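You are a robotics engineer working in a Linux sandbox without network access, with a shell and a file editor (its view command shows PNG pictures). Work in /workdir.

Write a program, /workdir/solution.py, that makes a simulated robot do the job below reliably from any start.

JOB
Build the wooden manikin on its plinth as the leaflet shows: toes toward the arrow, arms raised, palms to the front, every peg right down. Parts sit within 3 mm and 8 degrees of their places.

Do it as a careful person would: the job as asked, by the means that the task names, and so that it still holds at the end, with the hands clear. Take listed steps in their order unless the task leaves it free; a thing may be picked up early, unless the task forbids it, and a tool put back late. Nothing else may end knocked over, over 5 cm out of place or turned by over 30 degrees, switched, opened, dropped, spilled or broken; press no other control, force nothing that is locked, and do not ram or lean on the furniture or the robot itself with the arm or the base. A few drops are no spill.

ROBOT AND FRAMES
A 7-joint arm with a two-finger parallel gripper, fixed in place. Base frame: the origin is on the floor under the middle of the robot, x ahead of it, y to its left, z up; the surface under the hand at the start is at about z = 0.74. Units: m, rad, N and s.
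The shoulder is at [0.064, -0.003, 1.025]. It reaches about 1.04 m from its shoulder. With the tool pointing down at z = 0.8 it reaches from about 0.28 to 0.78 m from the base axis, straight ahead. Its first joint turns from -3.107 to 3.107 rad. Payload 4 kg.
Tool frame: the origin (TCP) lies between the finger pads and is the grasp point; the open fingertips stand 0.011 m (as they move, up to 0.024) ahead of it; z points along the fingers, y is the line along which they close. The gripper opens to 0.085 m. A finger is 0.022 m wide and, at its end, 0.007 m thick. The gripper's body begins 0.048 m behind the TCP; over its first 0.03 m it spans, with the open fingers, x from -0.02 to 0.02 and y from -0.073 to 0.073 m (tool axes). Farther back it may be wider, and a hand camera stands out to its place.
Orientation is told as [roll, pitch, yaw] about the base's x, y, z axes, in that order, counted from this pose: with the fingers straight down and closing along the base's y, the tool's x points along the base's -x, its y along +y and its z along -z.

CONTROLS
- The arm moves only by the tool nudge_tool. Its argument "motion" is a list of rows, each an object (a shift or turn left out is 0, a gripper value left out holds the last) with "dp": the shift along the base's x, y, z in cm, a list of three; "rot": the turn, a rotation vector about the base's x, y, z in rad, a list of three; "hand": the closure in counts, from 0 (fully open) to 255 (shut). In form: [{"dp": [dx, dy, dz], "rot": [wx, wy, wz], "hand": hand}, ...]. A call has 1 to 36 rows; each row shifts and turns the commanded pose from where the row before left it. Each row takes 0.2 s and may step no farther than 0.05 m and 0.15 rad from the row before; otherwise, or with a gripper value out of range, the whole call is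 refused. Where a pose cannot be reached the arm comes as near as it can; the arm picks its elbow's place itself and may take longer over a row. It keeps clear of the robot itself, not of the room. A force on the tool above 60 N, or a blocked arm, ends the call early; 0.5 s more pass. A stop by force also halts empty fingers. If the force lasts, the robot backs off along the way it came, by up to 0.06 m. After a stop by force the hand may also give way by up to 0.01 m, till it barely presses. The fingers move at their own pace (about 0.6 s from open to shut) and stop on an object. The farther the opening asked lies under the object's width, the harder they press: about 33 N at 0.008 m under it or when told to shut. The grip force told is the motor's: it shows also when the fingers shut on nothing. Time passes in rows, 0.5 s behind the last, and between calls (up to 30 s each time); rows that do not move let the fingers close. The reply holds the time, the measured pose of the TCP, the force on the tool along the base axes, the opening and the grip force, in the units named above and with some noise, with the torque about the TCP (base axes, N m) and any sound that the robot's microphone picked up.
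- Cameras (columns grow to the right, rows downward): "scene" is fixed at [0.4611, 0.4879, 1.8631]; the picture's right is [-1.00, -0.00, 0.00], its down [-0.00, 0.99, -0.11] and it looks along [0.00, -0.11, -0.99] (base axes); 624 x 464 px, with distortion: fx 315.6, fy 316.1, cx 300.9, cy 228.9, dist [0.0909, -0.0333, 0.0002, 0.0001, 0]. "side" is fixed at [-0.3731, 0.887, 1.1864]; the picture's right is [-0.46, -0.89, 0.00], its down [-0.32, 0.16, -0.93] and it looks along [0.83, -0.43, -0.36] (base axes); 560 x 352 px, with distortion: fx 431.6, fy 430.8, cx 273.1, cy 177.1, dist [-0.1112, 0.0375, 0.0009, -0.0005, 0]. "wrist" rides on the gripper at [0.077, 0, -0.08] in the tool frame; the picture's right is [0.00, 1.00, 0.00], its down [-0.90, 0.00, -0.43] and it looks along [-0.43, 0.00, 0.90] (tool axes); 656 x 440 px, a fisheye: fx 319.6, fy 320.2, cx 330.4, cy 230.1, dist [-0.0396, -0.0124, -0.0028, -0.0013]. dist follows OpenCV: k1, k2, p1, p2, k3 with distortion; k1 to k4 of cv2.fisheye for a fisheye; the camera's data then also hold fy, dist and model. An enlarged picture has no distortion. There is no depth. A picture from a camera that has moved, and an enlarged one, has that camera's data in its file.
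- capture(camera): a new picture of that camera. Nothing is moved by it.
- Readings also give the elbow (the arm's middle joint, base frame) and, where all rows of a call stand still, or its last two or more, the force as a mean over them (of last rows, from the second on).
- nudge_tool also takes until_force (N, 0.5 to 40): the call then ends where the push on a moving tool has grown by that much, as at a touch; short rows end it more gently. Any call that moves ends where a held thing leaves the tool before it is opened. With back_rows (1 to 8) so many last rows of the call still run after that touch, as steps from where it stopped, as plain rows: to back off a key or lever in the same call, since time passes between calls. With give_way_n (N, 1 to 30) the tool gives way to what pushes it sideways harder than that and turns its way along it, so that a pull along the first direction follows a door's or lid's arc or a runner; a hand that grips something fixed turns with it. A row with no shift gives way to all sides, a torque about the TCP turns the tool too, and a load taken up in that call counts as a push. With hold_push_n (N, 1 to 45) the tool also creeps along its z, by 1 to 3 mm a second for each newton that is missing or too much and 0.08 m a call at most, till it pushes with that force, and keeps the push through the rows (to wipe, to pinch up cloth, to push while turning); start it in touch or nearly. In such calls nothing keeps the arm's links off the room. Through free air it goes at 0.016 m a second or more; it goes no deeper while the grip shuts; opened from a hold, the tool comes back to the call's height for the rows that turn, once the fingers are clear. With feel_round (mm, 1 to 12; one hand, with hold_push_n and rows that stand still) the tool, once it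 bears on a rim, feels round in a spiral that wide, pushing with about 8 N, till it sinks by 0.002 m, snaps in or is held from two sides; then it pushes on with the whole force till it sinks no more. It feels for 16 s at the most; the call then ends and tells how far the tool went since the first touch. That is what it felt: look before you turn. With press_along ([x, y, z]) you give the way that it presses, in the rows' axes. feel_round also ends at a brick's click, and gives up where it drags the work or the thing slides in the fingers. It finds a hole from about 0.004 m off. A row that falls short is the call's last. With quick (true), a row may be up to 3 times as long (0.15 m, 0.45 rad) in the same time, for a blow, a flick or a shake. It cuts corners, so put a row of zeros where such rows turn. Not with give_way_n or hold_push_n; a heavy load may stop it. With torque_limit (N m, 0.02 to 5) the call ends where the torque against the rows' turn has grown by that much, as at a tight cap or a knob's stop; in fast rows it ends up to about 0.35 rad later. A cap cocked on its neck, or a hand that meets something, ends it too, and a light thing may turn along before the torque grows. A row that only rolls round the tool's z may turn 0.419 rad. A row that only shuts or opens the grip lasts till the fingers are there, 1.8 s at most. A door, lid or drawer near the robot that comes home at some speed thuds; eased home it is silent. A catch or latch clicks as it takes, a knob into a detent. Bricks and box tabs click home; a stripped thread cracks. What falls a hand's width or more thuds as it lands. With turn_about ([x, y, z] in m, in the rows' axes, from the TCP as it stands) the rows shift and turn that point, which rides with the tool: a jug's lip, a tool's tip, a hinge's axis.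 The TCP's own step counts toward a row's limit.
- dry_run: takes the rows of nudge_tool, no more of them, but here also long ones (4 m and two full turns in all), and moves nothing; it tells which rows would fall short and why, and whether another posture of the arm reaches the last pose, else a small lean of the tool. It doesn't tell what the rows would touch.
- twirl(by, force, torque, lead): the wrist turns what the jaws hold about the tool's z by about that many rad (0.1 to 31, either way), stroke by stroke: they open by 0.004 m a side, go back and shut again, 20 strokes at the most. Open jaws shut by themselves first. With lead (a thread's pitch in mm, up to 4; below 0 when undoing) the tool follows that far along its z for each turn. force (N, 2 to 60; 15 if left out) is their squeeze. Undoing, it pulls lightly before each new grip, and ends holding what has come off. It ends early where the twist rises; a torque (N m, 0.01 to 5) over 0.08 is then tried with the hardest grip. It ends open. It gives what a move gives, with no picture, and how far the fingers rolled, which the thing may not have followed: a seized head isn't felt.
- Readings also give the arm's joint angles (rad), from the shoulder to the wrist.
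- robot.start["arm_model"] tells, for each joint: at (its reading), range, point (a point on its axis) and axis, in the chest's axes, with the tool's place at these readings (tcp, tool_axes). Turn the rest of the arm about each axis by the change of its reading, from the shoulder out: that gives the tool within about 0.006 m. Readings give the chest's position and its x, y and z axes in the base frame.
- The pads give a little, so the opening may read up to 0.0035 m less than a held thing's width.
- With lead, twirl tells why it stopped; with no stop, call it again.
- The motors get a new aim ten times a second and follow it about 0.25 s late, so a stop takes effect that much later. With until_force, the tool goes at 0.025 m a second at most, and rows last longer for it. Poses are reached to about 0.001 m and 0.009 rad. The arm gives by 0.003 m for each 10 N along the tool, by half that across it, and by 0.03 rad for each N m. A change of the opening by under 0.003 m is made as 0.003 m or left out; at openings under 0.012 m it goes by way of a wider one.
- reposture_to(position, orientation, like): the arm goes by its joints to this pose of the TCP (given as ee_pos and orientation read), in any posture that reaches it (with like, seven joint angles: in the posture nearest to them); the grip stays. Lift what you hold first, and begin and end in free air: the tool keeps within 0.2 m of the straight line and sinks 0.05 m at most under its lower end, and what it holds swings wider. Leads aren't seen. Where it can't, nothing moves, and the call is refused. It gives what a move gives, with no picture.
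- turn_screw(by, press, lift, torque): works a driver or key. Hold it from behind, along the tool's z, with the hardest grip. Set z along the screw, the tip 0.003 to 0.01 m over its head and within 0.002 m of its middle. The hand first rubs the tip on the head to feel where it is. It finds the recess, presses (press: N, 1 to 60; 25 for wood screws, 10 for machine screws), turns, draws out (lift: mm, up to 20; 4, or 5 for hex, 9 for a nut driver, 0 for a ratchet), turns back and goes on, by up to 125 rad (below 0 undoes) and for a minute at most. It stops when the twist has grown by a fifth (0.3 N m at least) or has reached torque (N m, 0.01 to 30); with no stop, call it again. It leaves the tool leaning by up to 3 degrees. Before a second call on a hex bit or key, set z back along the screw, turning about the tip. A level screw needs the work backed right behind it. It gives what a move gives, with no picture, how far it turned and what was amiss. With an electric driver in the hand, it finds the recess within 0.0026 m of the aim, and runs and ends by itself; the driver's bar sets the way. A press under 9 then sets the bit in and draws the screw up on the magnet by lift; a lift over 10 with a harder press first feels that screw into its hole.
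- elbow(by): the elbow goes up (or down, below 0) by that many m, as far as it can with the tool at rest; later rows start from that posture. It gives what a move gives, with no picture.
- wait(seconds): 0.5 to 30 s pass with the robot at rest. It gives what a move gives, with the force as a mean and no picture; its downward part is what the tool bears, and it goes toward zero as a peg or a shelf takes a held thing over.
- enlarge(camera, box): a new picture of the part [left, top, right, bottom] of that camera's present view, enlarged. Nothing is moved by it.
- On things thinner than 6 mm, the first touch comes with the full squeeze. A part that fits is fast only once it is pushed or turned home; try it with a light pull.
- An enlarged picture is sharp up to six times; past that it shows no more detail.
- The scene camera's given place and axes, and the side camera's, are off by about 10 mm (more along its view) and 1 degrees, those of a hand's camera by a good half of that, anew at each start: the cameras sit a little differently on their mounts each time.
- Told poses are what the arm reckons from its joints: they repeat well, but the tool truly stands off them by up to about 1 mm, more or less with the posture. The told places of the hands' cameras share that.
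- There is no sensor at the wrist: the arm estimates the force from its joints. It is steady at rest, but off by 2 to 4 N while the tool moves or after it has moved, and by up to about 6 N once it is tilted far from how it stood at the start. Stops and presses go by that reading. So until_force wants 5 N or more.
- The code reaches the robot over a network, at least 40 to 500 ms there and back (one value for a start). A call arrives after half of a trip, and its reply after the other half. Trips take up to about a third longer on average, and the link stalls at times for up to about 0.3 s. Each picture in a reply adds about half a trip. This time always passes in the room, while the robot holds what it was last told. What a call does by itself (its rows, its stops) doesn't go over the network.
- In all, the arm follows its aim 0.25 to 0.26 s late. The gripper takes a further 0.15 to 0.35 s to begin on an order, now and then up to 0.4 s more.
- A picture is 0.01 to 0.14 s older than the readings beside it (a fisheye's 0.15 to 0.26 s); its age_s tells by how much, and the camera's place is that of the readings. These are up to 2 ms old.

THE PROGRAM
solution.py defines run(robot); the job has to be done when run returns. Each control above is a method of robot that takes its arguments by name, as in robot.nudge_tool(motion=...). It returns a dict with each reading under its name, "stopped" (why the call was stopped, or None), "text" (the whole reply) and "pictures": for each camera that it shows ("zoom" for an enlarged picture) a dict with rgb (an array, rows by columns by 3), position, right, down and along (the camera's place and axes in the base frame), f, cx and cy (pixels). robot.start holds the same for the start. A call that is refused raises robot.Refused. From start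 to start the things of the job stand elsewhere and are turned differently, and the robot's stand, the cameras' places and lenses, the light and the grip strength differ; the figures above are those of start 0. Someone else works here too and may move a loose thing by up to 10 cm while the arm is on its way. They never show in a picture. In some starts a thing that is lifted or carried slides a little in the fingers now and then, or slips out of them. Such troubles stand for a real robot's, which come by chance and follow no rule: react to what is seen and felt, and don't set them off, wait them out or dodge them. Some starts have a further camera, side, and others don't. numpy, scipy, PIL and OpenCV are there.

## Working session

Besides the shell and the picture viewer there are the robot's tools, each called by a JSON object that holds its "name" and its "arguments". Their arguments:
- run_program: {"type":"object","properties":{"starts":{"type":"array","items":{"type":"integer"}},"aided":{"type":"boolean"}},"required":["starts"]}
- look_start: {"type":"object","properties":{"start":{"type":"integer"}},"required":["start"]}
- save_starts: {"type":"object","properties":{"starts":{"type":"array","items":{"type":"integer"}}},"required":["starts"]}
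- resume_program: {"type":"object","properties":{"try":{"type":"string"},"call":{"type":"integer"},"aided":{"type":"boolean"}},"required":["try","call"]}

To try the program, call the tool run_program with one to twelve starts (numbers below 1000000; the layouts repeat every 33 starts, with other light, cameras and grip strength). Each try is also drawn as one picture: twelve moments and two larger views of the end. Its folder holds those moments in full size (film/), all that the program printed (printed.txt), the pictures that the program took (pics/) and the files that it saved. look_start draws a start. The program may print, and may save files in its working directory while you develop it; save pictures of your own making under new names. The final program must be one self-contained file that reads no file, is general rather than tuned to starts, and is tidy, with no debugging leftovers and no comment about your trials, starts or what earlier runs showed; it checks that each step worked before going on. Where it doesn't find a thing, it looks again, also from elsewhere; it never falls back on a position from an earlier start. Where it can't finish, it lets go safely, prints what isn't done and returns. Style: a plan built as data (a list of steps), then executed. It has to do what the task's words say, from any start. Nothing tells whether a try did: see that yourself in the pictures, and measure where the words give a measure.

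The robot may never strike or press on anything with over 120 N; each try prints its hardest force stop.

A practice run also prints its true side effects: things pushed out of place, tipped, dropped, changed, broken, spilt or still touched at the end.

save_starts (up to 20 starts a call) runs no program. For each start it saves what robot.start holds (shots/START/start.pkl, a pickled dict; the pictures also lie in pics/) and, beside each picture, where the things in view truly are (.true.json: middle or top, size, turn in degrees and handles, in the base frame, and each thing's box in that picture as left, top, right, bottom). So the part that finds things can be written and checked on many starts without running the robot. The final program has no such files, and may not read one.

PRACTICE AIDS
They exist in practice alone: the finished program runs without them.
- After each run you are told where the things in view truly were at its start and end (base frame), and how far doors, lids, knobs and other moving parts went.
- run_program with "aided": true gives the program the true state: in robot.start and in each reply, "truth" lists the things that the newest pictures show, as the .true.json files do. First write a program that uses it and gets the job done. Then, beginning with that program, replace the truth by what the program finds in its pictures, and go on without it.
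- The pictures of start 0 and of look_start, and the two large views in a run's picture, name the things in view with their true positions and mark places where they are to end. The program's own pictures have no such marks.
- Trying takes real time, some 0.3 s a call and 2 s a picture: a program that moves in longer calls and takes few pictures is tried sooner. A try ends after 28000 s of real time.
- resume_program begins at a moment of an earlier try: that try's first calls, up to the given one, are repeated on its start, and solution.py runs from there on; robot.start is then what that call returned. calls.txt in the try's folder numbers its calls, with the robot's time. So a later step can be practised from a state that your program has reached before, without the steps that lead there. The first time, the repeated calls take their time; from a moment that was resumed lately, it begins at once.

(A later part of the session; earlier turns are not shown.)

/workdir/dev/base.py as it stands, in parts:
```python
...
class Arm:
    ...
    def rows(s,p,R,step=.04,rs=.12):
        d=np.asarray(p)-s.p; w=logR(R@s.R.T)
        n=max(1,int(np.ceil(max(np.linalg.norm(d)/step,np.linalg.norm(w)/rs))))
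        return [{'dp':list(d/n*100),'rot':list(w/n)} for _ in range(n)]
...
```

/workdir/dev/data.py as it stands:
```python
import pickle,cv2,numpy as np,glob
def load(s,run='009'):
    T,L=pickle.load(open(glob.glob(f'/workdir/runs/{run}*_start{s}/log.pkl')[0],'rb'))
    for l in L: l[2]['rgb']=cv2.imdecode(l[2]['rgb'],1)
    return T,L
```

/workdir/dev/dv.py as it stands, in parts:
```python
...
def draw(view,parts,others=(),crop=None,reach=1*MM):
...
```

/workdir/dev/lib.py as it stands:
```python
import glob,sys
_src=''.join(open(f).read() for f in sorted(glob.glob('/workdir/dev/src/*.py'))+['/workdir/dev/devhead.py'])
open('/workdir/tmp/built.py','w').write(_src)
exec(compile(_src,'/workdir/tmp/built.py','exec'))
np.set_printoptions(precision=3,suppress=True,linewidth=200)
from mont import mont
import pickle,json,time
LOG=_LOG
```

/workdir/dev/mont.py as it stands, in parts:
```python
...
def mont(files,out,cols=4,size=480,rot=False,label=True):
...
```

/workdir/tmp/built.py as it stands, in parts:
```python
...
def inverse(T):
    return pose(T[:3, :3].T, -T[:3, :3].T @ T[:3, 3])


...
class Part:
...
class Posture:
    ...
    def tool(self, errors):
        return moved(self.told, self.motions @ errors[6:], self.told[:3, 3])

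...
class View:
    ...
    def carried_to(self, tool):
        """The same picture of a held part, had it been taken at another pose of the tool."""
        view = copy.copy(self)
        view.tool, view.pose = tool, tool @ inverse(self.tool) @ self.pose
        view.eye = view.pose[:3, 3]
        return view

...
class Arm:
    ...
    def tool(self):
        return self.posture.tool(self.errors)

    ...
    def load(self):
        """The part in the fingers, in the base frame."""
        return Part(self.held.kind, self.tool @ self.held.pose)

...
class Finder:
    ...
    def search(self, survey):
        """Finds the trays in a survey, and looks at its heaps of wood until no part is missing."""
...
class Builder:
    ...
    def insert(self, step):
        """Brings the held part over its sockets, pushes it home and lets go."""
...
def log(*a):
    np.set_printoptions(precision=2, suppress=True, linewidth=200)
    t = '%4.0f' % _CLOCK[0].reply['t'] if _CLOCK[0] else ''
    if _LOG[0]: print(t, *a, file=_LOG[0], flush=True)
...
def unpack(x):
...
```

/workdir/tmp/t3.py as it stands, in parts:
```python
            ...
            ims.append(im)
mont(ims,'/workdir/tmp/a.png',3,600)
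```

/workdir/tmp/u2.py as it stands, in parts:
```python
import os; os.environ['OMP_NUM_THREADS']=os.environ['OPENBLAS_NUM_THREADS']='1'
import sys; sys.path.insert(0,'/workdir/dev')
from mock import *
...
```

{"name": "run_program", "arguments": {"starts": [0,1,3,6,12,14,15,17], "aided": true}}

```text
start 0: the program ran to its end; ended at 1678 s after 943 calls; force stops 0; side effects: none; picture: runs/017_start0/film.png
truly, at the start (base frame, m): weighted plinth middle [0.457, 0.452, 0.75], turned -40.0 degrees; manikin hips middle [0.242, 0.835, 0.772], turned 136.0 degrees; manikin chest middle [0.619, 0.538, 0.775], turned 175.0 degrees; manikin head middle [0.419, 0.315, 0.771], turned -123.0 degrees; manikin foot middle [0.228, 0.432, 0.754], turned -166.0 degrees; manikin shin middle [0.235, 0.683, 0.784], turned -49.0 degrees; manikin thigh middle [0.204, 0.642, 0.752], turned 27.0 degrees; manikin upper arm middle [0.572, 0.305, 0.766], turned 135.0 degrees; manikin forearm middle [0.585, 0.429, 0.769], turned 122.0 degrees; manikin hand middle [0.556, 0.104, 0.764], turned -5.0 degrees; manikin foot middle [0.386, 0.534, 0.754], turned 27.0 degrees; manikin shin middle [0.274, 0.637, 0.784], turned -49.0 degrees; manikin thigh middle [0.322, 0.415, 0.752], turned 36.0 degrees; manikin upper arm middle [0.779, 0.181, 0.747], turned 103.0 degrees; manikin forearm middle [0.596, 0.208, 0.769], turned 89.0 degrees; manikin hand middle [0.368, 0.267, 0.764], turned 165.0 degrees
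truly, at the end (base frame, m): weighted plinth middle [0.457, 0.452, 0.75], turned -40.0 degrees; manikin hips middle [0.462, 0.458, 0.934], turned 140.0 degrees; manikin chest middle [0.462, 0.458, 0.987], turned 140.0 degrees; manikin head middle [0.462, 0.458, 1.041], turned 140.0 degrees; manikin foot middle [0.439, 0.457, 0.767], turned -39.0 degrees; manikin shin middle [0.475, 0.447, 0.812], turned -40.0 degrees; manikin thigh middle [0.448, 0.469, 0.877], turned 50.0 degrees; manikin upper arm middle [0.509, 0.419, 1.021], turned -40.0 degrees; manikin forearm middle [0.393, 0.514, 1.057], turned 51.0 degrees; manikin hand middle [0.393, 0.515, 1.098], turned -39.0 degrees; manikin foot middle [0.466, 0.436, 0.767], turned -40.0 degrees; manikin shin middle [0.448, 0.469, 0.812], turned -129.0 degrees; manikin thigh middle [0.475, 0.447, 0.877], turned 50.0 degrees; manikin upper arm middle [0.415, 0.496, 1.02], turned 141.0 degrees; manikin forearm middle [0.53, 0.402, 1.057], turned 51.0 degrees; manikin hand middle [0.531, 0.401, 1.098], turned -40.0 degrees
Trouble: the fingers did not close on the thigh
The manikin is built.

start 1: the program ran to its end; ended at 11697 s after 5607 calls; force stops 0; side effects: mk hand1 on the floor; picture: runs/017_start1/film.png
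truly, at the start (base frame, m): weighted plinth middle [0.396, 0.336, 0.75], turned -37.0 degrees; manikin hips middle [0.322, 0.448, 0.77], turned -110.0 degrees; manikin chest middle [0.646, 0.326, 0.766], turned -127.0 degrees; manikin head middle [0.338, 0.215, 0.771], turned -127.0 degrees; manikin foot middle [0.211, 0.753, 0.754], turned 35.0 degrees; manikin shin middle [0.076, 0.529, 0.784], turned -53.0 degrees; manikin thigh middle [0.046, 0.646, 0.752], turned 159.0 degrees; manikin upper arm middle [0.519, 0.2, 0.766], turned 141.0 degrees; manikin forearm middle [0.241, 0.332, 0.769], turned -123.0 degrees; manikin hand middle [0.36, 0.133, 0.764], turned 92.0 degrees; manikin foot middle [0.059, 0.712, 0.754], turned -83.0 degrees; manikin shin middle [0.113, 0.481, 0.784], turned -53.0 degrees; manikin thigh middle [0.471, 0.449, 0.752], turned 21.0 degrees; manikin upper arm middle [0.628, 0.11, 0.766], turned -39.0 degrees; manikin forearm middle [0.708, 0.406, 0.769], turned 3.0 degrees; manikin hand middle [0.548, 0.391, 0.764], turned 96.0 degrees
truly, at the end (base frame, m): weighted plinth middle [0.396, 0.336, 0.75], turned -37.0 degrees; manikin hips middle [0.401, 0.342, 0.934], turned 143.0 degrees; manikin chest middle [0.401, 0.342, 0.987], turned 143.0 degrees; manikin head middle [0.401, 0.342, 1.041], turned 53.0 degrees; manikin foot middle [0.378, 0.341, 0.767], turned -37.0 degrees; manikin shin middle [0.387, 0.352, 0.812], turned 53.0 degrees; manikin thigh middle [0.387, 0.352, 0.877], turned 53.0 degrees; manikin upper arm middle [0.352, 0.378, 1.021], turned 143.0 degrees; manikin forearm middle [0.33, 0.395, 1.057], turned 53.0 degrees; manikin hand middle [0.473, 0.289, 1.098], turned 143.0 degrees; manikin foot middle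 [0.405, 0.32, 0.767], turned -37.0 degrees; manikin shin middle [0.414, 0.332, 0.812], turned -37.0 degrees; manikin thigh middle [0.414, 0.332, 0.877], turned 53.0 degrees; manikin upper arm middle [0.449, 0.306, 1.02], turned -37.0 degrees; manikin forearm middle [0.472, 0.289, 1.057], turned -37.0 degrees; manikin hand middle [-0.091, 0.201, 0.006], turned 145.0 degrees
Trouble: the right hand is not in its place
Trouble: a hand is not to be found
Trouble: a hand is not to be found
Trouble: a hand is not to be found
Trouble: a hand is not to be found
Trouble: a hand is not to be found
Trouble: a move was refused: row 11 steps farther than a row can; nothing moved
Trouble: a move was refused: row 16 steps farther than a row can; nothing moved
Trouble: a hand is not to be found
Given up: there were too many tries in vain
Not done: right hand

start 3: the program ran to its end; ended at 1556 s after 1053 calls; force stops 0; side effects: none; picture: runs/017_start3/film.png
truly, at the start (base frame, m): weighted plinth middle [0.505, -0.092, 0.75], turned 167.0 degrees; manikin hips middle [0.631, -0.037, 0.77], turned -173.0 degrees; manikin chest middle [0.464, -0.52, 0.775], turned 2.0 degrees; manikin head middle [0.336, -0.199, 0.771], turned 152.0 degrees; manikin foot middle [0.312, 0.285, 0.754], turned -109.0 degrees; manikin shin middle [0.4, 0.18, 0.784], turned -87.0 degrees; manikin thigh middle [0.329, 0.237, 0.752], turned 40.0 degrees; manikin upper arm middle [0.47, -0.29, 0.766], turned 90.0 degrees; manikin forearm middle [0.34, -0.382, 0.769], turned 34.0 degrees; manikin hand middle [0.48, 0.006, 0.764], turned -126.0 degrees; manikin foot middle [0.355, -0.071, 0.754], turned -159.0 degrees; manikin shin middle [0.404, 0.12, 0.784], turned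 -87.0 degrees; manikin thigh middle [0.511, 0.336, 0.752], turned -56.0 degrees; manikin upper arm middle [0.47, -0.431, 0.766], turned -90.0 degrees; manikin forearm middle [0.719, -0.226, 0.769], turned 108.0 degrees; manikin hand middle [0.6, -0.518, 0.764], turned 130.0 degrees
truly, at the end (base frame, m): weighted plinth middle [0.505, -0.092, 0.75], turned 167.0 degrees; manikin hips middle [0.503, -0.099, 0.934], turned 167.0 degrees; manikin chest middle [0.503, -0.099, 0.987], turned 167.0 degrees; manikin head middle [0.503, -0.099, 1.041], turned -13.0 degrees; manikin foot middle [0.489, -0.081, 0.767], turned 168.0 degrees; manikin shin middle [0.486, -0.095, 0.812], turned -102.0 degrees; manikin thigh middle [0.52, -0.103, 0.877], turned -13.0 degrees; manikin upper arm middle [0.562, -0.112, 1.02], turned -13.0 degrees; manikin forearm middle [0.417, -0.08, 1.057], turned -13.0 degrees; manikin hand middle [0.415, -0.079, 1.098], turned 167.0 degrees; manikin foot middle [0.523, -0.089, 0.767], turned 167.0 degrees; manikin shin middle [0.52, -0.103, 0.812], turned -103.0 degrees; manikin thigh middle [0.486, -0.095, 0.877], turned -13.0 degrees; manikin upper arm middle [0.444, -0.086, 1.02], turned 167.0 degrees; manikin forearm middle [0.589, -0.119, 1.057], turned 167.0 degrees; manikin hand middle [0.59, -0.119, 1.098], turned 167.0 degrees
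The manikin is built.

start 6: the program ran to its end; ended at 926 s after 451 calls; force stops 0; side effects: none; picture: runs/017_start6/film.png
truly, at the start (base frame, m): weighted plinth middle [0.456, 0.452, 0.75], turned -49.0 degrees; manikin hips middle [0.252, 0.674, 0.77], turned -130.0 degrees; manikin chest middle [0.726, 0.39, 0.775], turned -52.0 degrees; manikin head middle [0.49, 0.312, 0.771], turned 13.0 degrees; manikin foot middle [0.396, 0.544, 0.754], turned -26.0 degrees; manikin shin middle [0.11, 0.564, 0.784], turned -44.0 degrees; manikin thigh middle [0.369, 0.408, 0.751], turned -40.0 degrees; manikin upper arm middle [0.497, 0.224, 0.766], turned 134.0 degrees; manikin forearm middle [0.583, 0.469, 0.769], turned 124.0 degrees; manikin hand middle [0.451, 0.059, 0.764], turned 155.0 degrees; manikin foot middle [0.296, 0.596, 0.749], turned -39.0 degrees; manikin shin middle [0.153, 0.522, 0.784], turned -44.0 degrees; manikin thigh middle [0.186, 0.401, 0.752], turned -104.0 degrees; manikin upper arm middle [0.659, 0.041, 0.747], turned 168.0 degrees; manikin forearm middle [0.728, 0.258, 0.769], turned 49.0 degrees; manikin hand middle [0.246, 0.327, 0.764], turned -85.0 degrees
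truly, at the end (base frame, m): weighted plinth middle [0.456, 0.452, 0.75], turned -49.0 degrees; manikin hips middle [0.252, 0.674, 0.77], turned -130.0 degrees; manikin chest middle [0.726, 0.39, 0.775], turned -52.0 degrees; manikin head middle [0.49, 0.312, 0.771], turned 13.0 degrees; manikin foot middle [0.44, 0.46, 0.767], turned -49.0 degrees; manikin shin middle [0.11, 0.564, 0.784], turned -44.0 degrees; manikin thigh middle [0.369, 0.408, 0.751], turned -40.0 degrees; manikin upper arm middle [0.497, 0.224, 0.766], turned 134.0 degrees; manikin forearm middle [0.583, 0.469, 0.769], turned 124.0 degrees; manikin hand middle [0.451, 0.059, 0.764], turned 155.0 degrees; manikin foot middle [0.296, 0.596, 0.749], turned -39.0 degrees; manikin shin middle [0.153, 0.522, 0.784], turned -44.0 degrees; manikin thigh middle [0.186, 0.401, 0.752], turned -104.0 degrees; manikin upper arm middle [0.659, 0.041, 0.747], turned 168.0 degrees; manikin forearm middle [0.728, 0.258, 0.769], turned 49.0 degrees; manikin hand middle [0.246, 0.327, 0.764], turned -85.0 degrees
Trouble: there is no way to take a foot
Trouble: there is no way to take a foot
Trouble: there is no way to take a foot
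Trouble: there is no way to take a foot
Trouble: there is no way to take a foot
Trouble: there is no way to take a foot
Trouble: there is no way to take a foot
Trouble: there is no way to take a foot
Given up: there were too many tries in vain
Not done: left foot, right shin, left shin, right thigh, left thigh, hips, chest, head, right upper arm, left upper arm, right forearm, left forearm, right hand, left hand

start 12: the program ran to its end; ended at 1038 s after 512 calls; force stops 0; side effects: none; picture: runs/017_start12/film.png
truly, at the start (base frame, m): weighted plinth middle [0.252, 0.377, 0.75], turned 81.0 degrees; manikin hips middle [0.362, 0.632, 0.77], turned -13.0 degrees; manikin chest middle [0.615, 0.365, 0.775], turned -123.0 degrees; manikin head middle [0.362, 0.458, 0.771], turned -48.0 degrees; manikin foot middle [0.153, 0.825, 0.754], turned -142.0 degrees; manikin shin middle [0.1, 0.582, 0.784], turned -48.0 degrees; manikin thigh middle [0.002, 0.687, 0.752], turned 87.0 degrees; manikin upper arm middle [0.466, 0.269, 0.766], turned 135.0 degrees; manikin forearm middle [0.494, 0.495, 0.769], turned 80.0 degrees; manikin hand middle [0.682, 0.276, 0.764], turned -31.0 degrees; manikin foot middle [0.179, 0.713, 0.749], turned -93.0 degrees; manikin shin middle [0.14, 0.537, 0.784], turned -48.0 degrees; manikin thigh middle [0.022, 0.558, 0.751], turned 100.0 degrees; manikin upper arm middle [0.566, 0.169, 0.766], turned -45.0 degrees; manikin forearm middle [0.518, 0.446, 0.769], turned 159.0 degrees; manikin hand middle [0.482, 0.129, 0.764], turned -69.0 degrees
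truly, at the end (base frame, m): weighted plinth middle [0.252, 0.377, 0.75], turned 81.0 degrees; manikin hips middle [0.362, 0.632, 0.77], turned -13.0 degrees; manikin chest middle [0.615, 0.365, 0.775], turned -123.0 degrees; manikin head middle [0.362, 0.458, 0.771], turned -48.0 degrees; manikin foot middle [0.262, 0.392, 0.767], turned 81.0 degrees; manikin shin middle [0.1, 0.582, 0.784], turned -48.0 degrees; manikin thigh middle [0.002, 0.687, 0.752], turned 87.0 degrees; manikin upper arm middle [0.466, 0.269, 0.766], turned 135.0 degrees; manikin forearm middle [0.494, 0.495, 0.769], turned 80.0 degrees; manikin hand middle [0.682, 0.276, 0.764], turned -31.0 degrees; manikin foot middle [0.179, 0.713, 0.749], turned -93.0 degrees; manikin shin middle [0.14, 0.537, 0.784], turned -48.0 degrees; manikin thigh middle [0.022, 0.558, 0.751], turned 100.0 degrees; manikin upper arm middle [0.566, 0.169, 0.766], turned -45.0 degrees; manikin forearm middle [0.518, 0.446, 0.769], turned 159.0 degrees; manikin hand middle [0.482, 0.129, 0.764], turned -69.0 degrees
Trouble: there is no way to take a foot
Trouble: there is no way to take a foot
Trouble: there is no way to take a foot
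Trouble: there is no way to take a foot
Trouble: there is no way to take a foot
Trouble: there is no way to take a foot
Trouble: there is no way to take a foot
Trouble: there is no way to take a foot
Given up: there were too many tries in vain
Not done: right foot, right shin, left shin, right thigh, left thigh, hips, chest, head, right upper arm, left upper arm, right forearm, left forearm, right hand, left hand

start 14: the program ran to its end; ended at 1528 s after 888 calls; force stops 0; side effects: none; picture: runs/017_start14/film.png
truly, at the start (base frame, m): weighted plinth middle [0.514, 0.404, 0.75], turned -121.0 degrees; manikin hips middle [0.203, 0.554, 0.77], turned 142.0 degrees; manikin chest middle [0.88, 0.14, 0.756], turned -140.0 degrees; manikin head middle [0.637, 0.129, 0.771], turned 114.0 degrees; manikin foot middle [0.291, 0.532, 0.754], turned -97.0 degrees; manikin shin middle [0.327, 0.657, 0.784], turned -43.0 degrees; manikin thigh middle [0.449, 0.484, 0.752], turned -9.0 degrees; manikin upper arm middle [0.599, 0.332, 0.754], turned -136.0 degrees; manikin forearm middle [0.501, 0.135, 0.769], turned 86.0 degrees; manikin hand middle [0.398, 0.427, 0.764], turned 56.0 degrees; manikin foot middle [0.173, 0.637, 0.754], turned -50.0 degrees; manikin shin middle [0.371, 0.616, 0.784], turned -43.0 degrees; manikin thigh middle [0.355, 0.369, 0.752], turned 71.0 degrees; manikin upper arm middle [0.737, 0.168, 0.766], turned -55.0 degrees; manikin forearm middle [0.625, 0.515, 0.769], turned 61.0 degrees; manikin hand middle [0.591, 0.082, 0.764], turned 1.0 degrees
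truly, at the end (base frame, m): weighted plinth middle [0.514, 0.404, 0.75], turned -121.0 degrees; manikin hips middle [0.521, 0.4, 0.934], turned 59.0 degrees; manikin chest middle [0.521, 0.4, 0.987], turned -121.0 degrees; manikin head middle [0.521, 0.4, 1.041], turned -121.0 degrees; manikin foot middle [0.517, 0.422, 0.767], turned -121.0 degrees; manikin shin middle [0.53, 0.415, 0.812], turned -30.0 degrees; manikin thigh middle [0.53, 0.415, 0.877], turned 60.0 degrees; manikin upper arm middle [0.599, 0.332, 0.754], turned -136.0 degrees; manikin forearm middle [0.501, 0.135, 0.769], turned 86.0 degrees; manikin hand middle [0.398, 0.427, 0.764], turned 56.0 degrees; manikin foot middle [0.499, 0.393, 0.767], turned -121.0 degrees; manikin shin middle [0.512, 0.386, 0.812], turned -31.0 degrees; manikin thigh middle [0.512, 0.386, 0.877], turned 149.0 degrees; manikin upper arm middle [0.49, 0.348, 1.021], turned -121.0 degrees; manikin forearm middle [0.625, 0.515, 0.769], turned 61.0 degrees; manikin hand middle [0.591, 0.082, 0.764], turned 1.0 degrees
Trouble: there is no way to take a upper arm
Trouble: there is no way to take a upper arm
Trouble: there is no way to take a upper arm
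Trouble: there is no way to take a upper arm
Trouble: there is no way to take a upper arm
Trouble: there is no way to take a upper arm
Trouble: there is no way to take a upper arm
Trouble: there is no way to take a upper arm
Given up: there were too many tries in vain
Not done: right upper arm, right forearm, left forearm, right hand, left hand

start 15: the program ran to its end; ended at 16521 s after 8872 calls; force stops 0; side effects: none; picture: runs/017_start15/film.png
truly, at the start (base frame, m): weighted plinth middle [0.445, 0.388, 0.75], turned -35.0 degrees; manikin hips middle [0.318, 0.702, 0.77], turned -38.0 degrees; manikin chest middle [0.812, 0.121, 0.756], turned -147.0 degrees; manikin head middle [0.535, 0.319, 0.771], turned 50.0 degrees; manikin foot middle [0.331, 0.277, 0.754], turned -116.0 degrees; manikin shin middle [0.233, 0.573, 0.784], turned -45.0 degrees; manikin thigh middle [0.38, 0.484, 0.752], turned -50.0 degrees; manikin upper arm middle [0.572, 0.234, 0.766], turned 135.0 degrees; manikin forearm middle [0.434, 0.196, 0.769], turned -78.0 degrees; manikin hand middle [0.642, 0.393, 0.764], turned 11.0 degrees; manikin foot middle [0.516, 0.541, 0.754], turned -152.0 degrees; manikin shin middle [0.276, 0.53, 0.784], turned -45.0 degrees; manikin thigh middle [0.216, 0.74, 0.752], turned 169.0 degrees; manikin upper arm middle [0.672, 0.134, 0.766], turned -45.0 degrees; manikin forearm middle [0.602, 0.06, 0.769], turned -137.0 degrees; manikin hand middle [0.492, 0.486, 0.764], turned 143.0 degrees
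truly, at the end (base frame, m): weighted plinth middle [0.445, 0.388, 0.75], turned -35.0 degrees; manikin hips middle [0.449, 0.395, 0.934], turned -35.0 degrees; manikin chest middle [0.45, 0.395, 0.987], turned -35.0 degrees; manikin head middle [0.45, 0.395, 1.041], turned -35.0 degrees; manikin foot middle [0.427, 0.393, 0.767], turned -35.0 degrees; manikin shin middle [0.436, 0.404, 0.812], turned 55.0 degrees; manikin thigh middle [0.463, 0.385, 0.877], turned -125.0 degrees; manikin upper arm middle [0.4, 0.43, 1.021], turned 145.0 degrees; manikin forearm middle [0.522, 0.344, 1.057], turned -35.0 degrees; manikin hand middle [0.642, 0.393, 0.764], turned 11.0 degrees; manikin foot middle [0.455, 0.373, 0.767], turned -35.0 degrees; manikin shin middle [0.463, 0.385, 0.812], turned -35.0 degrees; manikin thigh middle [0.436, 0.405, 0.877], turned 55.0 degrees; manikin upper arm middle [0.499, 0.36, 1.02], turned -35.0 degrees; manikin forearm middle [0.378, 0.446, 1.057], turned 55.0 degrees; manikin hand middle [0.523, 0.343, 1.098], turned 145.0 degrees
Trouble: a hand is not to be found
Trouble: a hand is not to be found
Trouble: a hand is not to be found
Trouble: a hand is not to be found
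Trouble: a hand is not to be found
Trouble: a hand is not to be found
Trouble: a hand is not to be found
Trouble: a hand is not to be found
Given up: there were too many tries in vain
Not done: right hand

start 17: the program ran to its end; ended at 2018 s after 1063 calls; force stops 0; side effects: none; picture: runs/017_start17/film.png
truly, at the start (base frame, m): weighted plinth middle [0.458, 0.393, 0.75], turned -41.0 degrees; manikin hips middle [0.245, 0.803, 0.757], turned 13.0 degrees; manikin chest middle [0.843, 0.306, 0.775], turned 51.0 degrees; manikin head middle [0.616, 0.041, 0.771], turned -76.0 degrees; manikin foot middle [0.414, 0.513, 0.754], turned 131.0 degrees; manikin shin middle [0.252, 0.599, 0.784], turned -36.0 degrees; manikin thigh middle [0.216, 0.547, 0.755], turned 7.0 degrees; manikin upper arm middle [0.572, 0.234, 0.766], turned 135.0 degrees; manikin forearm middle [0.437, 0.092, 0.769], turned -20.0 degrees; manikin hand middle [0.422, 0.311, 0.764], turned 108.0 degrees; manikin foot middle [0.296, 0.376, 0.754], turned -129.0 degrees; manikin shin middle [0.3, 0.563, 0.784], turned -36.0 degrees; manikin thigh middle [0.263, 0.417, 0.752], turned -179.0 degrees; manikin upper arm middle [0.767, 0.055, 0.747], turned -5.0 degrees; manikin forearm middle [0.74, 0.265, 0.769], turned 78.0 degrees; manikin hand middle [0.373, 0.259, 0.764], turned 22.0 degrees
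truly, at the end (base frame, m): weighted plinth middle [0.458, 0.393, 0.75], turned -41.0 degrees; manikin hips middle [0.463, 0.398, 0.934], turned -41.0 degrees; manikin chest middle [0.463, 0.398, 0.987], turned -41.0 degrees; manikin head middle [0.463, 0.398, 1.041], turned -131.0 degrees; manikin foot middle [0.466, 0.376, 0.767], turned -41.0 degrees; manikin shin middle [0.45, 0.409, 0.812], turned 139.0 degrees; manikin thigh middle [0.476, 0.387, 0.877], turned -131.0 degrees; manikin upper arm middle [0.417, 0.438, 1.021], turned 139.0 degrees; manikin forearm middle [0.437, 0.092, 0.769], turned -20.0 degrees; manikin hand middle [0.422, 0.311, 0.764], turned 108.0 degrees; manikin foot middle [0.44, 0.399, 0.767], turned -41.0 degrees; manikin shin middle [0.476, 0.387, 0.812], turned 139.0 degrees; manikin thigh middle [0.45, 0.409, 0.877], turned 50.0 degrees; manikin upper arm middle [0.773, 0.087, 0.755], turned -8.0 degrees; manikin forearm middle [0.74, 0.265, 0.769], turned 78.0 degrees; manikin hand middle [0.373, 0.259, 0.764], turned 22.0 degrees
Trouble: a upper arm is not where it was
Trouble: there is no way to take a upper arm
Trouble: there is no way to take a upper arm
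Trouble: there is no way to take a upper arm
Trouble: there is no way to take a upper arm
Trouble: there is no way to take a upper arm
Trouble: there is no way to take a upper arm
Trouble: there is no way to take a upper arm
Given up: there were too many tries in vain
Not done: left upper arm, right forearm, left forearm, right hand, left hand
```

```bash
cd /workdir; for d in runs/017_start*; do s=${d##*start}; cp $d/k*_room.pkl rooms/$s.pkl; done; for f in ms mm md mp; do echo "--- $f"; grep -E "IK|HIT|TROUBLE|END|Error|RIM|SLIDE|DROP|MOVE|PLINTH" tmp/$f.txt | cut -c1-110 | head -40; done
```

```text
--- ms
 302    MOCK SLIDE foot -14 [-0.8   0.    1.96]
 352    MOCK SLIDE foot 10 [-0.33 -0.   -1.1 ]
 396    MOCK SLIDE shin -11 [-1.    0.    1.36]
 449    MOCK SLIDE shin 6 [ 0.32  0.   -0.98]
 542    MOCK SLIDE thigh 9 [ 0.54 -0.   -0.01]
 554 TROUBLE the left thigh cannot be set in as it lies in the fingers
 778    MOCK SLIDE head 6 [-1.13  0.   -0.43]
 842    MOCK SLIDE upper arm 6 [-3.38  0.   -0.87]
 857 TROUBLE the right upper arm cannot be set in as it lies in the fingers
 937    MOCK SLIDE upper arm -6 [ 0.39 -0.   -1.54]
1014    MOCK SLIDE upper arm -3 [0.56 0.   0.48]
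1057    MOCK SLIDE forearm -4 [ 1.62 -0.    0.13]
1209    MOCK SLIDE hand 11 [1.37 0.   0.92]
1290 END [] cpu 230
285 638 [(304, 'SLIDE', 'foot'), (360, 'SLIDE', 'foot'), (398, 'SLIDE', 'shin'), (450, 'SLIDE', 'shin'), (550,
--- mm
   0    MOCK IK limit [-0.07  0.43  1.34  0.    1.37 -3.07] -3.070731776903468
 343    MOCK MOVE hips [ 0.07  0.02 -0.01]
 435    MOCK MOVE hips [0.06 0.01 0.  ]
 478    MOCK MOVE hips [-0.06  0.04  0.  ]
 591 TROUBLE a hips is not where it was
 644    MOCK MOVE forearm [ 0.05 -0.04 -0.02]
 695    MOCK MOVE chest [-0.01  0.05 -0.02]
 732    MOCK MOVE upper arm [-0.03 -0.05 -0.01]
 793 TROUBLE a chest is not where it was
 816    MOCK MOVE chest [0.05 0.01 0.  ]
 830    MOCK MOVE head [-0.04 -0.07 -0.02]
 894    MOCK MOVE head [-0.02  0.    0.  ]
 904 TROUBLE a head is not where it was
 912    MOCK MOVE forearm [ 0.07 -0.05 -0.02]
1004 TROUBLE a upper arm is not where it was
1082    MOCK MOVE hand [ 0.08  0.01 -0.02]
1112 TROUBLE there is no way to take a upper arm
1141 TROUBLE there is no way to take a upper arm
1171 TROUBLE there is no way to take a upper arm
1206 TROUBLE there is no way to take a upper arm
1241 TROUBLE there is no way to take a upper arm
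1276 TROUBLE there is no way to take a upper arm
1311 TROUBLE there is no way to take a upper arm
1346 TROUBLE there is no way to take a upper arm
1350 END ['left upper arm', 'right forearm', 'left forearm', 'right hand', 'left hand'] cpu 207
279 642 [(0, 'IK', 'limit'), (349, 'MOVE', 'hips'), (440, 'MOVE', 'hips'), (471, 'put', 'thigh'), (482, 'MOVE'
--- md
 271    MOCK DROP foot [0.4  0.39 0.75]
 273 TROUBLE the foot slipped out of the fingers
 315 TROUBLE the right foot is not in its place
 392 TROUBLE there is no way to take a foot
 409 TROUBLE there is no way to take a foot
 427 TROUBLE there is no way to take a foot
 444 TROUBLE there is no way to take a foot
 461 TROUBLE there is no way to take a foot
 479 TROUBLE there is no way to take a foot
 496 TROUBLE there is no way to take a foot
 513 TROUBLE there is no way to take a foot
 517 END ['left foot', 'right shin', 'left shin', 'right thigh', 'left thigh', 'hips', 'chest', 'head', 'right
120 259 [(273, 'DROP', 'foot')]
--- mp
 418    MOCK PLINTH 5 [ 0.05 -0.07  0.  ]
 450 TROUBLE the left shin is not in its place
 531 TROUBLE the left foot is not in its place
 656 TROUBLE the left foot is not seen well in the fingers
 674    MOCK HIT shin -3.1
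 744    MOCK PLINTH 4 [-0.05  0.03  0.  ]
1081 TROUBLE the place of the left foot is not seen where it was
1139    MOCK PLINTH 3 [-0.03  0.03  0.  ]
1154 TROUBLE the plinth is not to be found
1900 END [] cpu 391
433 948 [(424, 'PLINTH', 5), (674, 'put', 'shin'), (674, 'HIT', 'shin'), (747, 'PLINTH', 4), (1099, 'put', 'fo
```

```bash
cd /workdir; grep -n -E "==|TROUBLE" runs/017_start1/log.txt | cut -c1-120 | head -20; sed -n '/== right hand/,/TROUBLE/p' runs/017_start1/log.txt | cut -c1-150 | head -70
```

```text
56: 405 == right foot cost 0.87 final w 15.8 tilts 17 0 tcp [-0.    0.   33.65]
79: 478 == left foot cost 1.54 final w 15.8 tilts 1 15 tcp [-0.    4.52 38.06]
119: 574 == right shin cost 0.15 final w 18.0 tilts 15 15 tcp [ 2.27 -2.27 49.77]
141: 650 == left shin cost 0.06 final w 18.0 tilts 15 15 tcp [ 1.6  -2.78 49.77]
163: 710 == left thigh cost 1.31 final w 24.3 tilts 27 60 tcp [18.07 -0.05 42.03]
185: 781 == right thigh cost 2.69 final w 24.3 tilts 12 75 tcp [21.11 -0.05 38.03]
208: 851 == hips cost 0.09 final w 36.0 tilts 0 0 tcp [ 0.    0.   19.12]
232: 915 == chest cost 0.64 final w 36.0 tilts 4 60 tcp [ 9.63  0.   40.56]
254: 998 == head cost 0.06 final w 33.0 tilts 15 15 tcp [-2.56  1.48 43.55]
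277:1088 == right upper arm cost 0.47 final w 16.2 tilts 3 0 tcp [19.    0.   30.44]
299:1169 == left upper arm cost 0.42 final w 16.2 tilts 2 0 tcp [19.    0.   30.44]
321:1234 == right forearm cost 0.06 final w 15.0 tilts 15 15 tcp [ 3.12  0.84 36.64]
343:1335 == left forearm cost 0.06 final w 15.0 tilts 15 15 tcp [-1.61 -2.79 36.64]
365:1393 == right hand cost 0.24 final w 11.4 tilts 15 15 tcp [ 3.24  0.   31.07]
391:1495 TROUBLE the right hand is not in its place
399:1564 == left hand cost 0.13 final w 11.4 tilts 15 15 tcp [ 3.24  0.   31.07]
560:3282 TROUBLE a hand is not to be found
694:4825 TROUBLE a hand is not to be found
788:5996 TROUBLE a hand is not to be found
930:7652 TROUBLE a hand is not to be found
1393 == right hand cost 0.24 final w 11.4 tilts 15 15 tcp [ 3.24  0.   31.07]
1404    at pick [ 0.13 -0.11  0.05] [ 0.   -0.29  0.16] 0.97
1409    open 6.1 [-0.31  0.19 -0.31]
1411    closed 11.5 for 11.4 [ 0.2  0.4 -0.3] 40.7
1432       seek [-0. -0. -0.] [0. 0. 0.] 0.32
1432       seek [-0.36 -0.22 -0.22] [-0.71 -0.9  -0.22] 0.46
1432       seek [-2.28 -0.9  -0.6 ] [  2.56 -44.24  -1.1 ] 0.63
1432    socket forearm [-0.51 -0.19 -0.03] [ 0.05 -0.52  0.16] 0.79
1444    lined up 0 [-0.31  0.25  0.36] [-0.4  -0.26 -0.09]
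1444       seek [-0.  0.  0.] [0. 0. 0.] 0.50
1444       seek [0.18 0.21 0.2 ] [ 0.02 -1.07  1.91] 0.62
1444       seek [-0.25  0.26  0.77] [-0.29 -2.08  2.39] 0.63
1444    slid? 1.3 mm, 0.50 -> 0.63
1445    lined up 0 [-0.31  0.26  0.36] [-0.39 -0.25 -0.09]
1449    down to -2.6 [-0.2  1.3 -0.4]
1450       seek [ 0. -0.  0.] [0. 0. 0.] 0.48
1450       seek [0.2  0.22 0.2 ] [ 0.19 -0.92  2.97] 0.67
1450       seek [-0.23  0.22  0.81] [-0.05 -1.56  3.06] 0.67
1450    slid? 1.3 mm, 0.48 -> 0.67
1450    miss [-0.95 -0.15 -3.05]
1466    socket forearm [ 0.22  0.01 -0.28] [-0.11  0.15  0.18] 0.83
1466    SITS right hand [-0.35 -0.27  5.57] [-1.74  0.51  0.28] 0.19
1480    socket forearm [ 0.03 -0.01 -0.32] [0.08 0.03 0.35] 0.80
1480    SITS right hand [-0.09 -0.01  2.35] [-0.49  0.6   0.27] 0.17
1495    socket forearm [-0.07  0.02 -0.17] [-0.27 -0.01  0.04] 0.77
1495    SITS right hand [-0.36 -0.09  6.07] [-0.72  1.28  0.31] 0.18
1495 TROUBLE the right hand is not in its place
```

```bash
cd /workdir; cat > tmp/k.py <<'E'
import sys; sys.path.insert(0,'/workdir/dev')
from dv import *
ims=[]
for pat in sys.argv[2:]:
  for f in sorted(glob.glob(pat)):
    d=unpack(pickle.load(open(f,'rb'))); t=f.split('_')[-1][:-4]; n=len(ims)
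    if t=='aim': ims+=[draw(v,d[1]) for v in d[2]]+[draw(v,[Part(d[4].kind,v.tool@inverse(d[3][-1].tool)@d[4].pose)]) for v in d[3]]
    if t in('over','down'): ims.append(draw(d[2],[d[3]],d[1]))
    if t=='held':
        for v in d[1]: ims.append(draw(v.carried_to(d[1][-1].tool),[d[0]]))
    if t=='sits': ims+=[draw(v,[d[1]]) for v in d[2]]
    if t in('gone','socket'): ims+=[draw(v,[d[0]]) for v in d[1]]
    if t=='miss': ims+=[v.raw[...,::-1].copy() for v in d[1]]
    if t in('again','wide'): ims+=[v.raw[...,::-1].copy() for v in d[1]]
    for im in ims[n:]: cv2.putText(im,f.split('/')[-1][:-4],(5,25),0,.8,(255,0,255),2)
c=int(sys.argv[1]); mont(ims,'/workdir/tmp/a.png',c,min(440,1800//c))
E
ls runs/017_start1/ | grep -n -E "k0[6-9]" | tr '\n' ' '
```

```text
63:k060_over.pkl 64:k061_over.pkl 65:k062_down.pkl 66:k063_sits.pkl 67:k064_aim.pkl 68:k065_over.pkl 69:k066_down.pkl 70:k067_sits.pkl 71:k068_aim.pkl 72:k069_over.pkl 73:k070_over.pkl 74:k071_down.pkl 75:k072_sits.pkl 76:k073_aim.pkl 77:k074_held.pkl 78:k075_over.pkl 79:k076_over.pkl 80:k077_down.pkl 81:k078_sits.pkl 82:k079_sits.pkl 83:k080_sits.pkl 84:k081_sits.pkl 85:k082_sits.pkl 86:k083_sits.pkl 87:k084_aim.pkl 88:k085_held.pkl 89:k086_over.pkl 90:k087_over.pkl 91:k088_down.pkl 92:k089_sits.pkl 93:k090_again.pkl 94:k091_miss.pkl 95:k092_miss.pkl 96:k093_miss.pkl 97:k094_miss.pkl 98:k095_miss.pkl 99:k096_again.pkl 100:k097_miss.pkl 101:k098_miss.pkl 102:k099_miss.pkl 
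```

```bash
cd /workdir; python3 tmp/k.py 5 'runs/017_start1/k07[3-8]*' 
```

```text
(no output)
```

View /workdir/tmp/a.png

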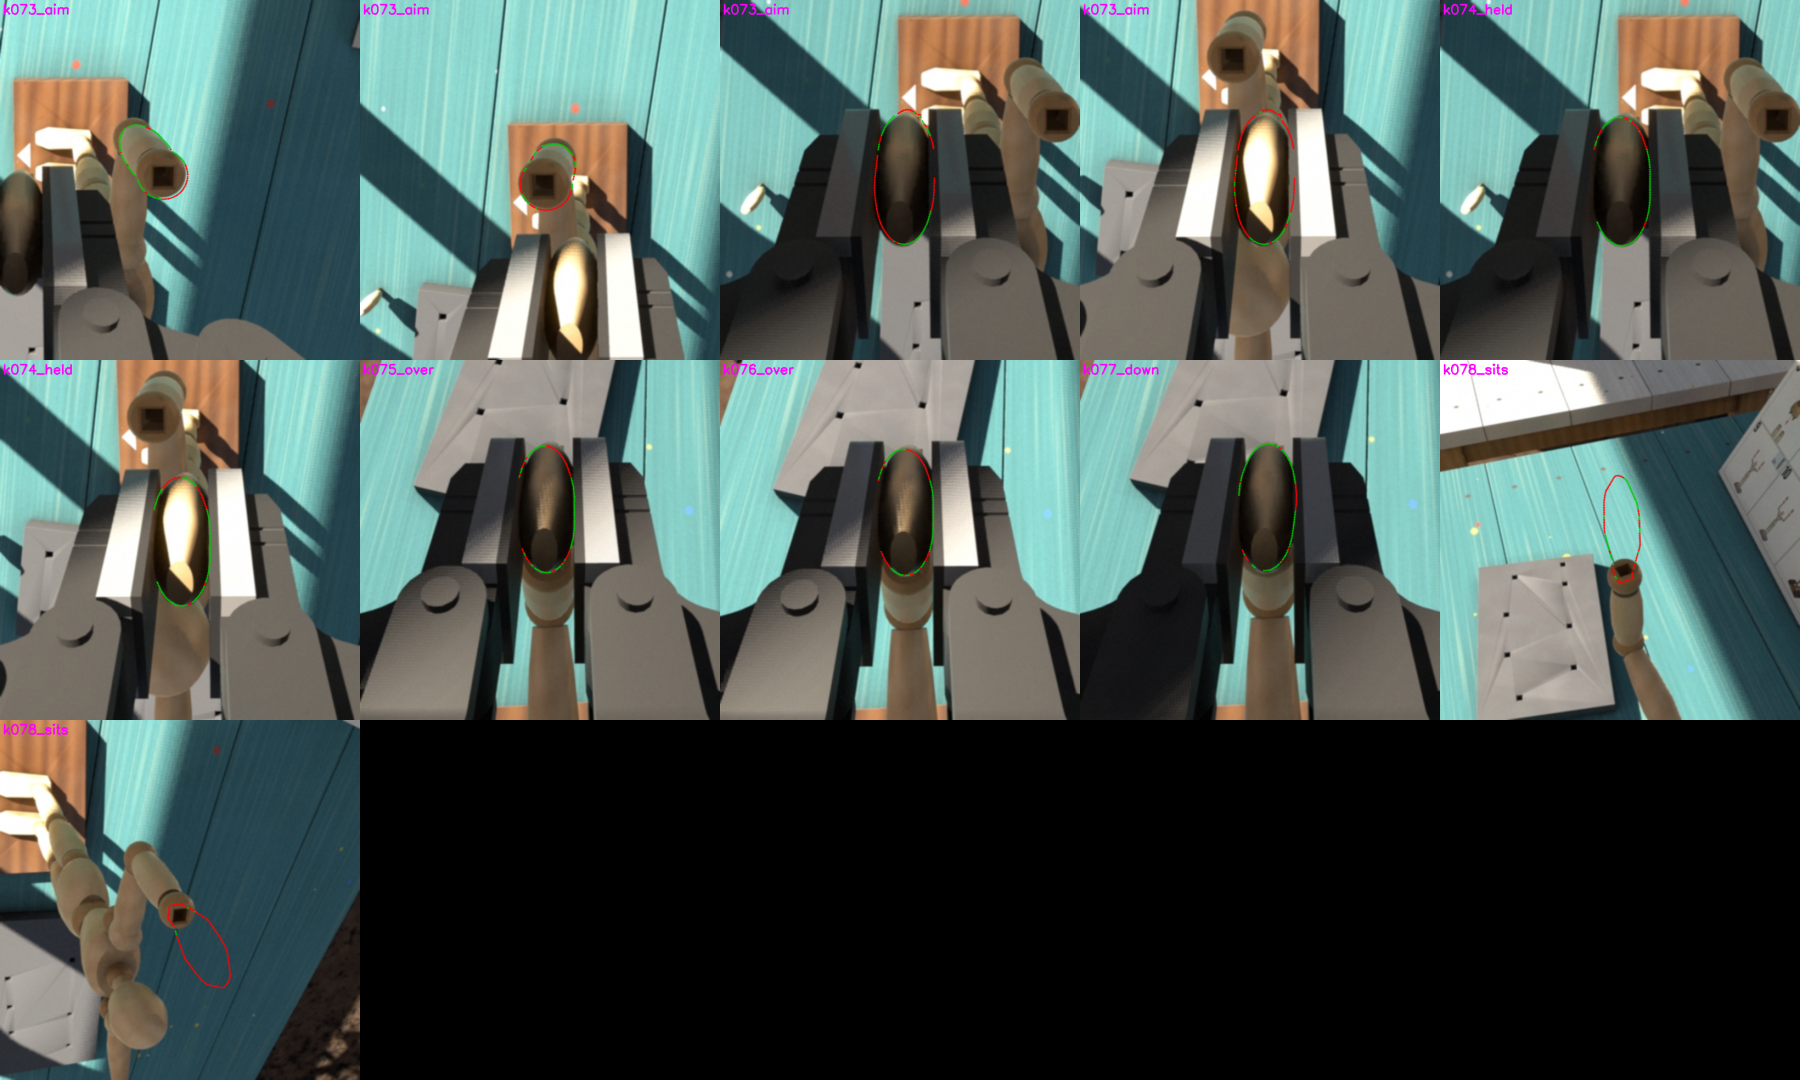

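```bash
cd /workdir; cat > tmp/st.py <<'E'
import sys,re,glob
import numpy as np
def vec(l): return [np.array(x.split(),float) for x in re.findall(r'\[([-\d. e]+)\]',l)]
only=len(sys.argv)>2
for f in sorted(glob.glob(f'/workdir/runs/{sys.argv[1]}_start*/log.txt')):
    L=open(f).read().split('\n'); rows=[]; i=0; s=f.split('/')[-2][9:]
    while i<len(L):
        l=L[i]
        if '==' in l: rows.append(['%2s %-15s'%(s,re.search(r'== (.*) cost',l).group(1)),False])
        elif not rows: pass
        elif ' seek' in l:
            a,b,c=L[i:i+3]; i+=2; m=[float(x.split()[-1]) for x in (a,b,c)]; sh,sp=vec(c)
            if 'slid?' in L[i+1]:
                i+=1; d=float(L[i].split()[2]); big=d>1 and m[2]>m[0]+.12; rows[-1][0]+=' |%.1fmm %.2f>%.2f'%(d,m[0],m[2]) if big else ' .'; rows[-1][1]|=big
            else:
                big=m[2]>m[1]+.06 or m[1]<.6; rows[-1][1]|=big; rows[-1][0]+=' M%.2f'%m[1]+('>%.2f sw%.0f sh%.1f,%.1f'%(m[2],sp[1],sh[0],sh[2]) if big else '')
        elif 'down to' in l: F=vec(l)[0]; rows[-1][0]+=' D%s/%.0f(%.0f)'%(l.split()[3],F[2],np.hypot(*F[:2])); rows[-1][1]|=float(l.split()[3])>0
        elif 'SITS' in l and l.split('SITS ')[1].startswith(rows[-1][0][3:18].strip()) and ' S' not in rows[-1][0][18:]: h=vec(l)[0][2]; rows[-1][0]+=' S%.1f %s'%(h,l.split()[-1]); rows[-1][1]|=abs(h)>.8 or float(l.split()[-1])<.6
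        elif 'pressed' in l: rows[-1][0]+=' PRESS'; rows[-1][1]=True
        elif 'TROUBLE' in l and rows[-1][0].count('!')<2: rows[-1][0]+=' !'+l.split('TROUBLE ')[1][:30]; rows[-1][1]=True
        i+=1
    for r,b in rows:
        if b or not only: print(r[:230])
E
python3 tmp/st.py 017 | awk 'NR<=46 || /mm|>|!|PRESS/'
```

```text
 0 right foot      M0.86 . D0.7/1(0) . S0.3 0.85
 0 left foot       M0.91 . D1.2/5(4) . S0.3 0.86
 0 right shin      M0.81 . D-0.6/3(1) . S0.2 0.91
 0 left shin       M0.82 . D-0.6/5(1) . S0.0 0.85
 0 left thigh      M0.94 . D0.7/5(3) . S0.4 0.89
 0 right thigh     !the fingers did not close on t
 0 right thigh     M0.97 . D-0.0/4(2) . S0.2 0.82
 0 hips            M1.05 . D-0.4/5(1) . S-0.2 0.82
 0 chest           M0.94 . D0.6/5(1) . S0.1 0.88
 0 head            M0.80 . D0.2/4(1) . S0.1 0.81
 0 right upper arm M1.02 . D-0.9/4(1) . S0.3 0.86
 0 left upper arm  M0.91 . D-0.7/3(0) . S0.3 0.89
 0 right forearm   M0.83 . D-1.9/2(2) . S0.3 0.78
 0 left forearm    M0.86 . D-1.8/3(1) . S0.2 0.82
 0 right hand      M0.90 . D-2.4/0(1) . S-0.1 0.88
 0 left hand       M0.88 . D-1.4/4(1) . S-0.1 0.86
 1 right foot      M0.85 . D1.1/1(0) . S0.6 0.66
 1 left foot       M0.88 . D10.0/1(1) . M0.87 . D1.5/1(0) |2.2mm 0.69>0.95 S0.4 0.66
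 1 right shin      M0.67 . D0.0/5(1) . S-0.1 0.78
 1 left shin       M0.76 . D-0.2/4(0) . S-0.3 0.72
 1 left thigh      M0.94 . D-0.3/3(1) . S0.1 0.82
 1 right thigh     M0.87 . D-0.4/2(1) . S0.1 0.77
 1 hips            M0.88 . D0.6/4(1) . S-0.3 0.81
 1 chest           M0.75 . D-0.0/4(1) . S0.1 0.67
 1 head            M0.69 . D-0.3/2(2) . S-0.1 0.74
 1 right upper arm M0.88 . D0.1/5(1) . S0.3 0.85
 1 left upper arm  M0.87 . D0.3/4(1) . S0.4 0.92
 1 right forearm   M0.83 . D-1.2/4(1) . S0.5 0.78
 1 left forearm    M0.77 . D-2.0/2(2) . S-0.1 0.70
 1 right hand      M0.46>0.63 sw-44 sh-2.3,-0.6 |1.3mm 0.50>0.63 D-2.6/-0(1) |1.3mm 0.48>0.67 S5.6 0.19 !the right hand is not in its p
 1 left hand       M0.56>0.61 sw0 sh-0.5,-0.3 . D-1.6/2(0) |23.0mm 0.45>0.62 S0.2 0.59 !a hand is not to be found !a hand is not to be found
12 left foot       M0.45>1.01 sw4 sh-0.3,-0.4 . D-0.2/4(2) . S0.5 0.92 !there is no way to take a foot !there is no way to take a foot
14 left foot       M1.03 . D-0.2/5(2) . S0.6 0.91
14 right foot      M1.00 . D8.5/-3(1) . M1.02 . D8.2/1(2) . D9.0/0(0) . D-0.0/4(2) . S0.3 0.90
14 right shin      M0.83 . D-0.6/3(1) . S-0.1 0.89
14 left shin       M0.96 . D9.2/-1(0) . M0.98 . D8.5/-0(2) . D-0.7/2(2) . S0.1 0.87
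14 right thigh     M0.95 . D-0.4/4(2) . S-0.1 0.84
14 left thigh      M0.72 . D-0.1/4(2) |3.7mm 0.74>0.90 S0.2 0.80
14 hips            M0.95 . D-0.4/3(0) . S-0.2 0.84
14 chest           M0.92 M0.92
14 chest           M0.94 . D-0.2/6(1) . S-0.0 0.86
14 head            M0.83 . D-0.8/4(1) . S0.1 0.85
14 left upper arm  M0.79 . D-0.3/3(2) . S-0.1 0.88 !there is no way to take a uppe !there is no way to take a uppe
15 right foot      M0.82 . D0.6/1(1) . S0.2 0.78
15 left foot       M1.02 . D0.3/2(2) . S0.3 0.88
15 right shin      M0.87 . D-0.9/4(1) . S-0.3 0.85
15 left hand       M0.70 . D-2.3/2(1) . S-0.3 0.93 !a hand is not to be found !a hand is not to be found
17 right shin      M0.67>0.87 sw1 sh-0.6,-1.6 . D8.5/2(1) . M0.92 . D-0.6/4(2) . S-0.2 0.92
17 left upper arm  !a upper arm is not where it wa !there is no way to take a uppe
 6 right foot      M0.77 . D0.8/5(2) . S0.3 0.81 !there is no way to take a foot !there is no way to take a foot
```

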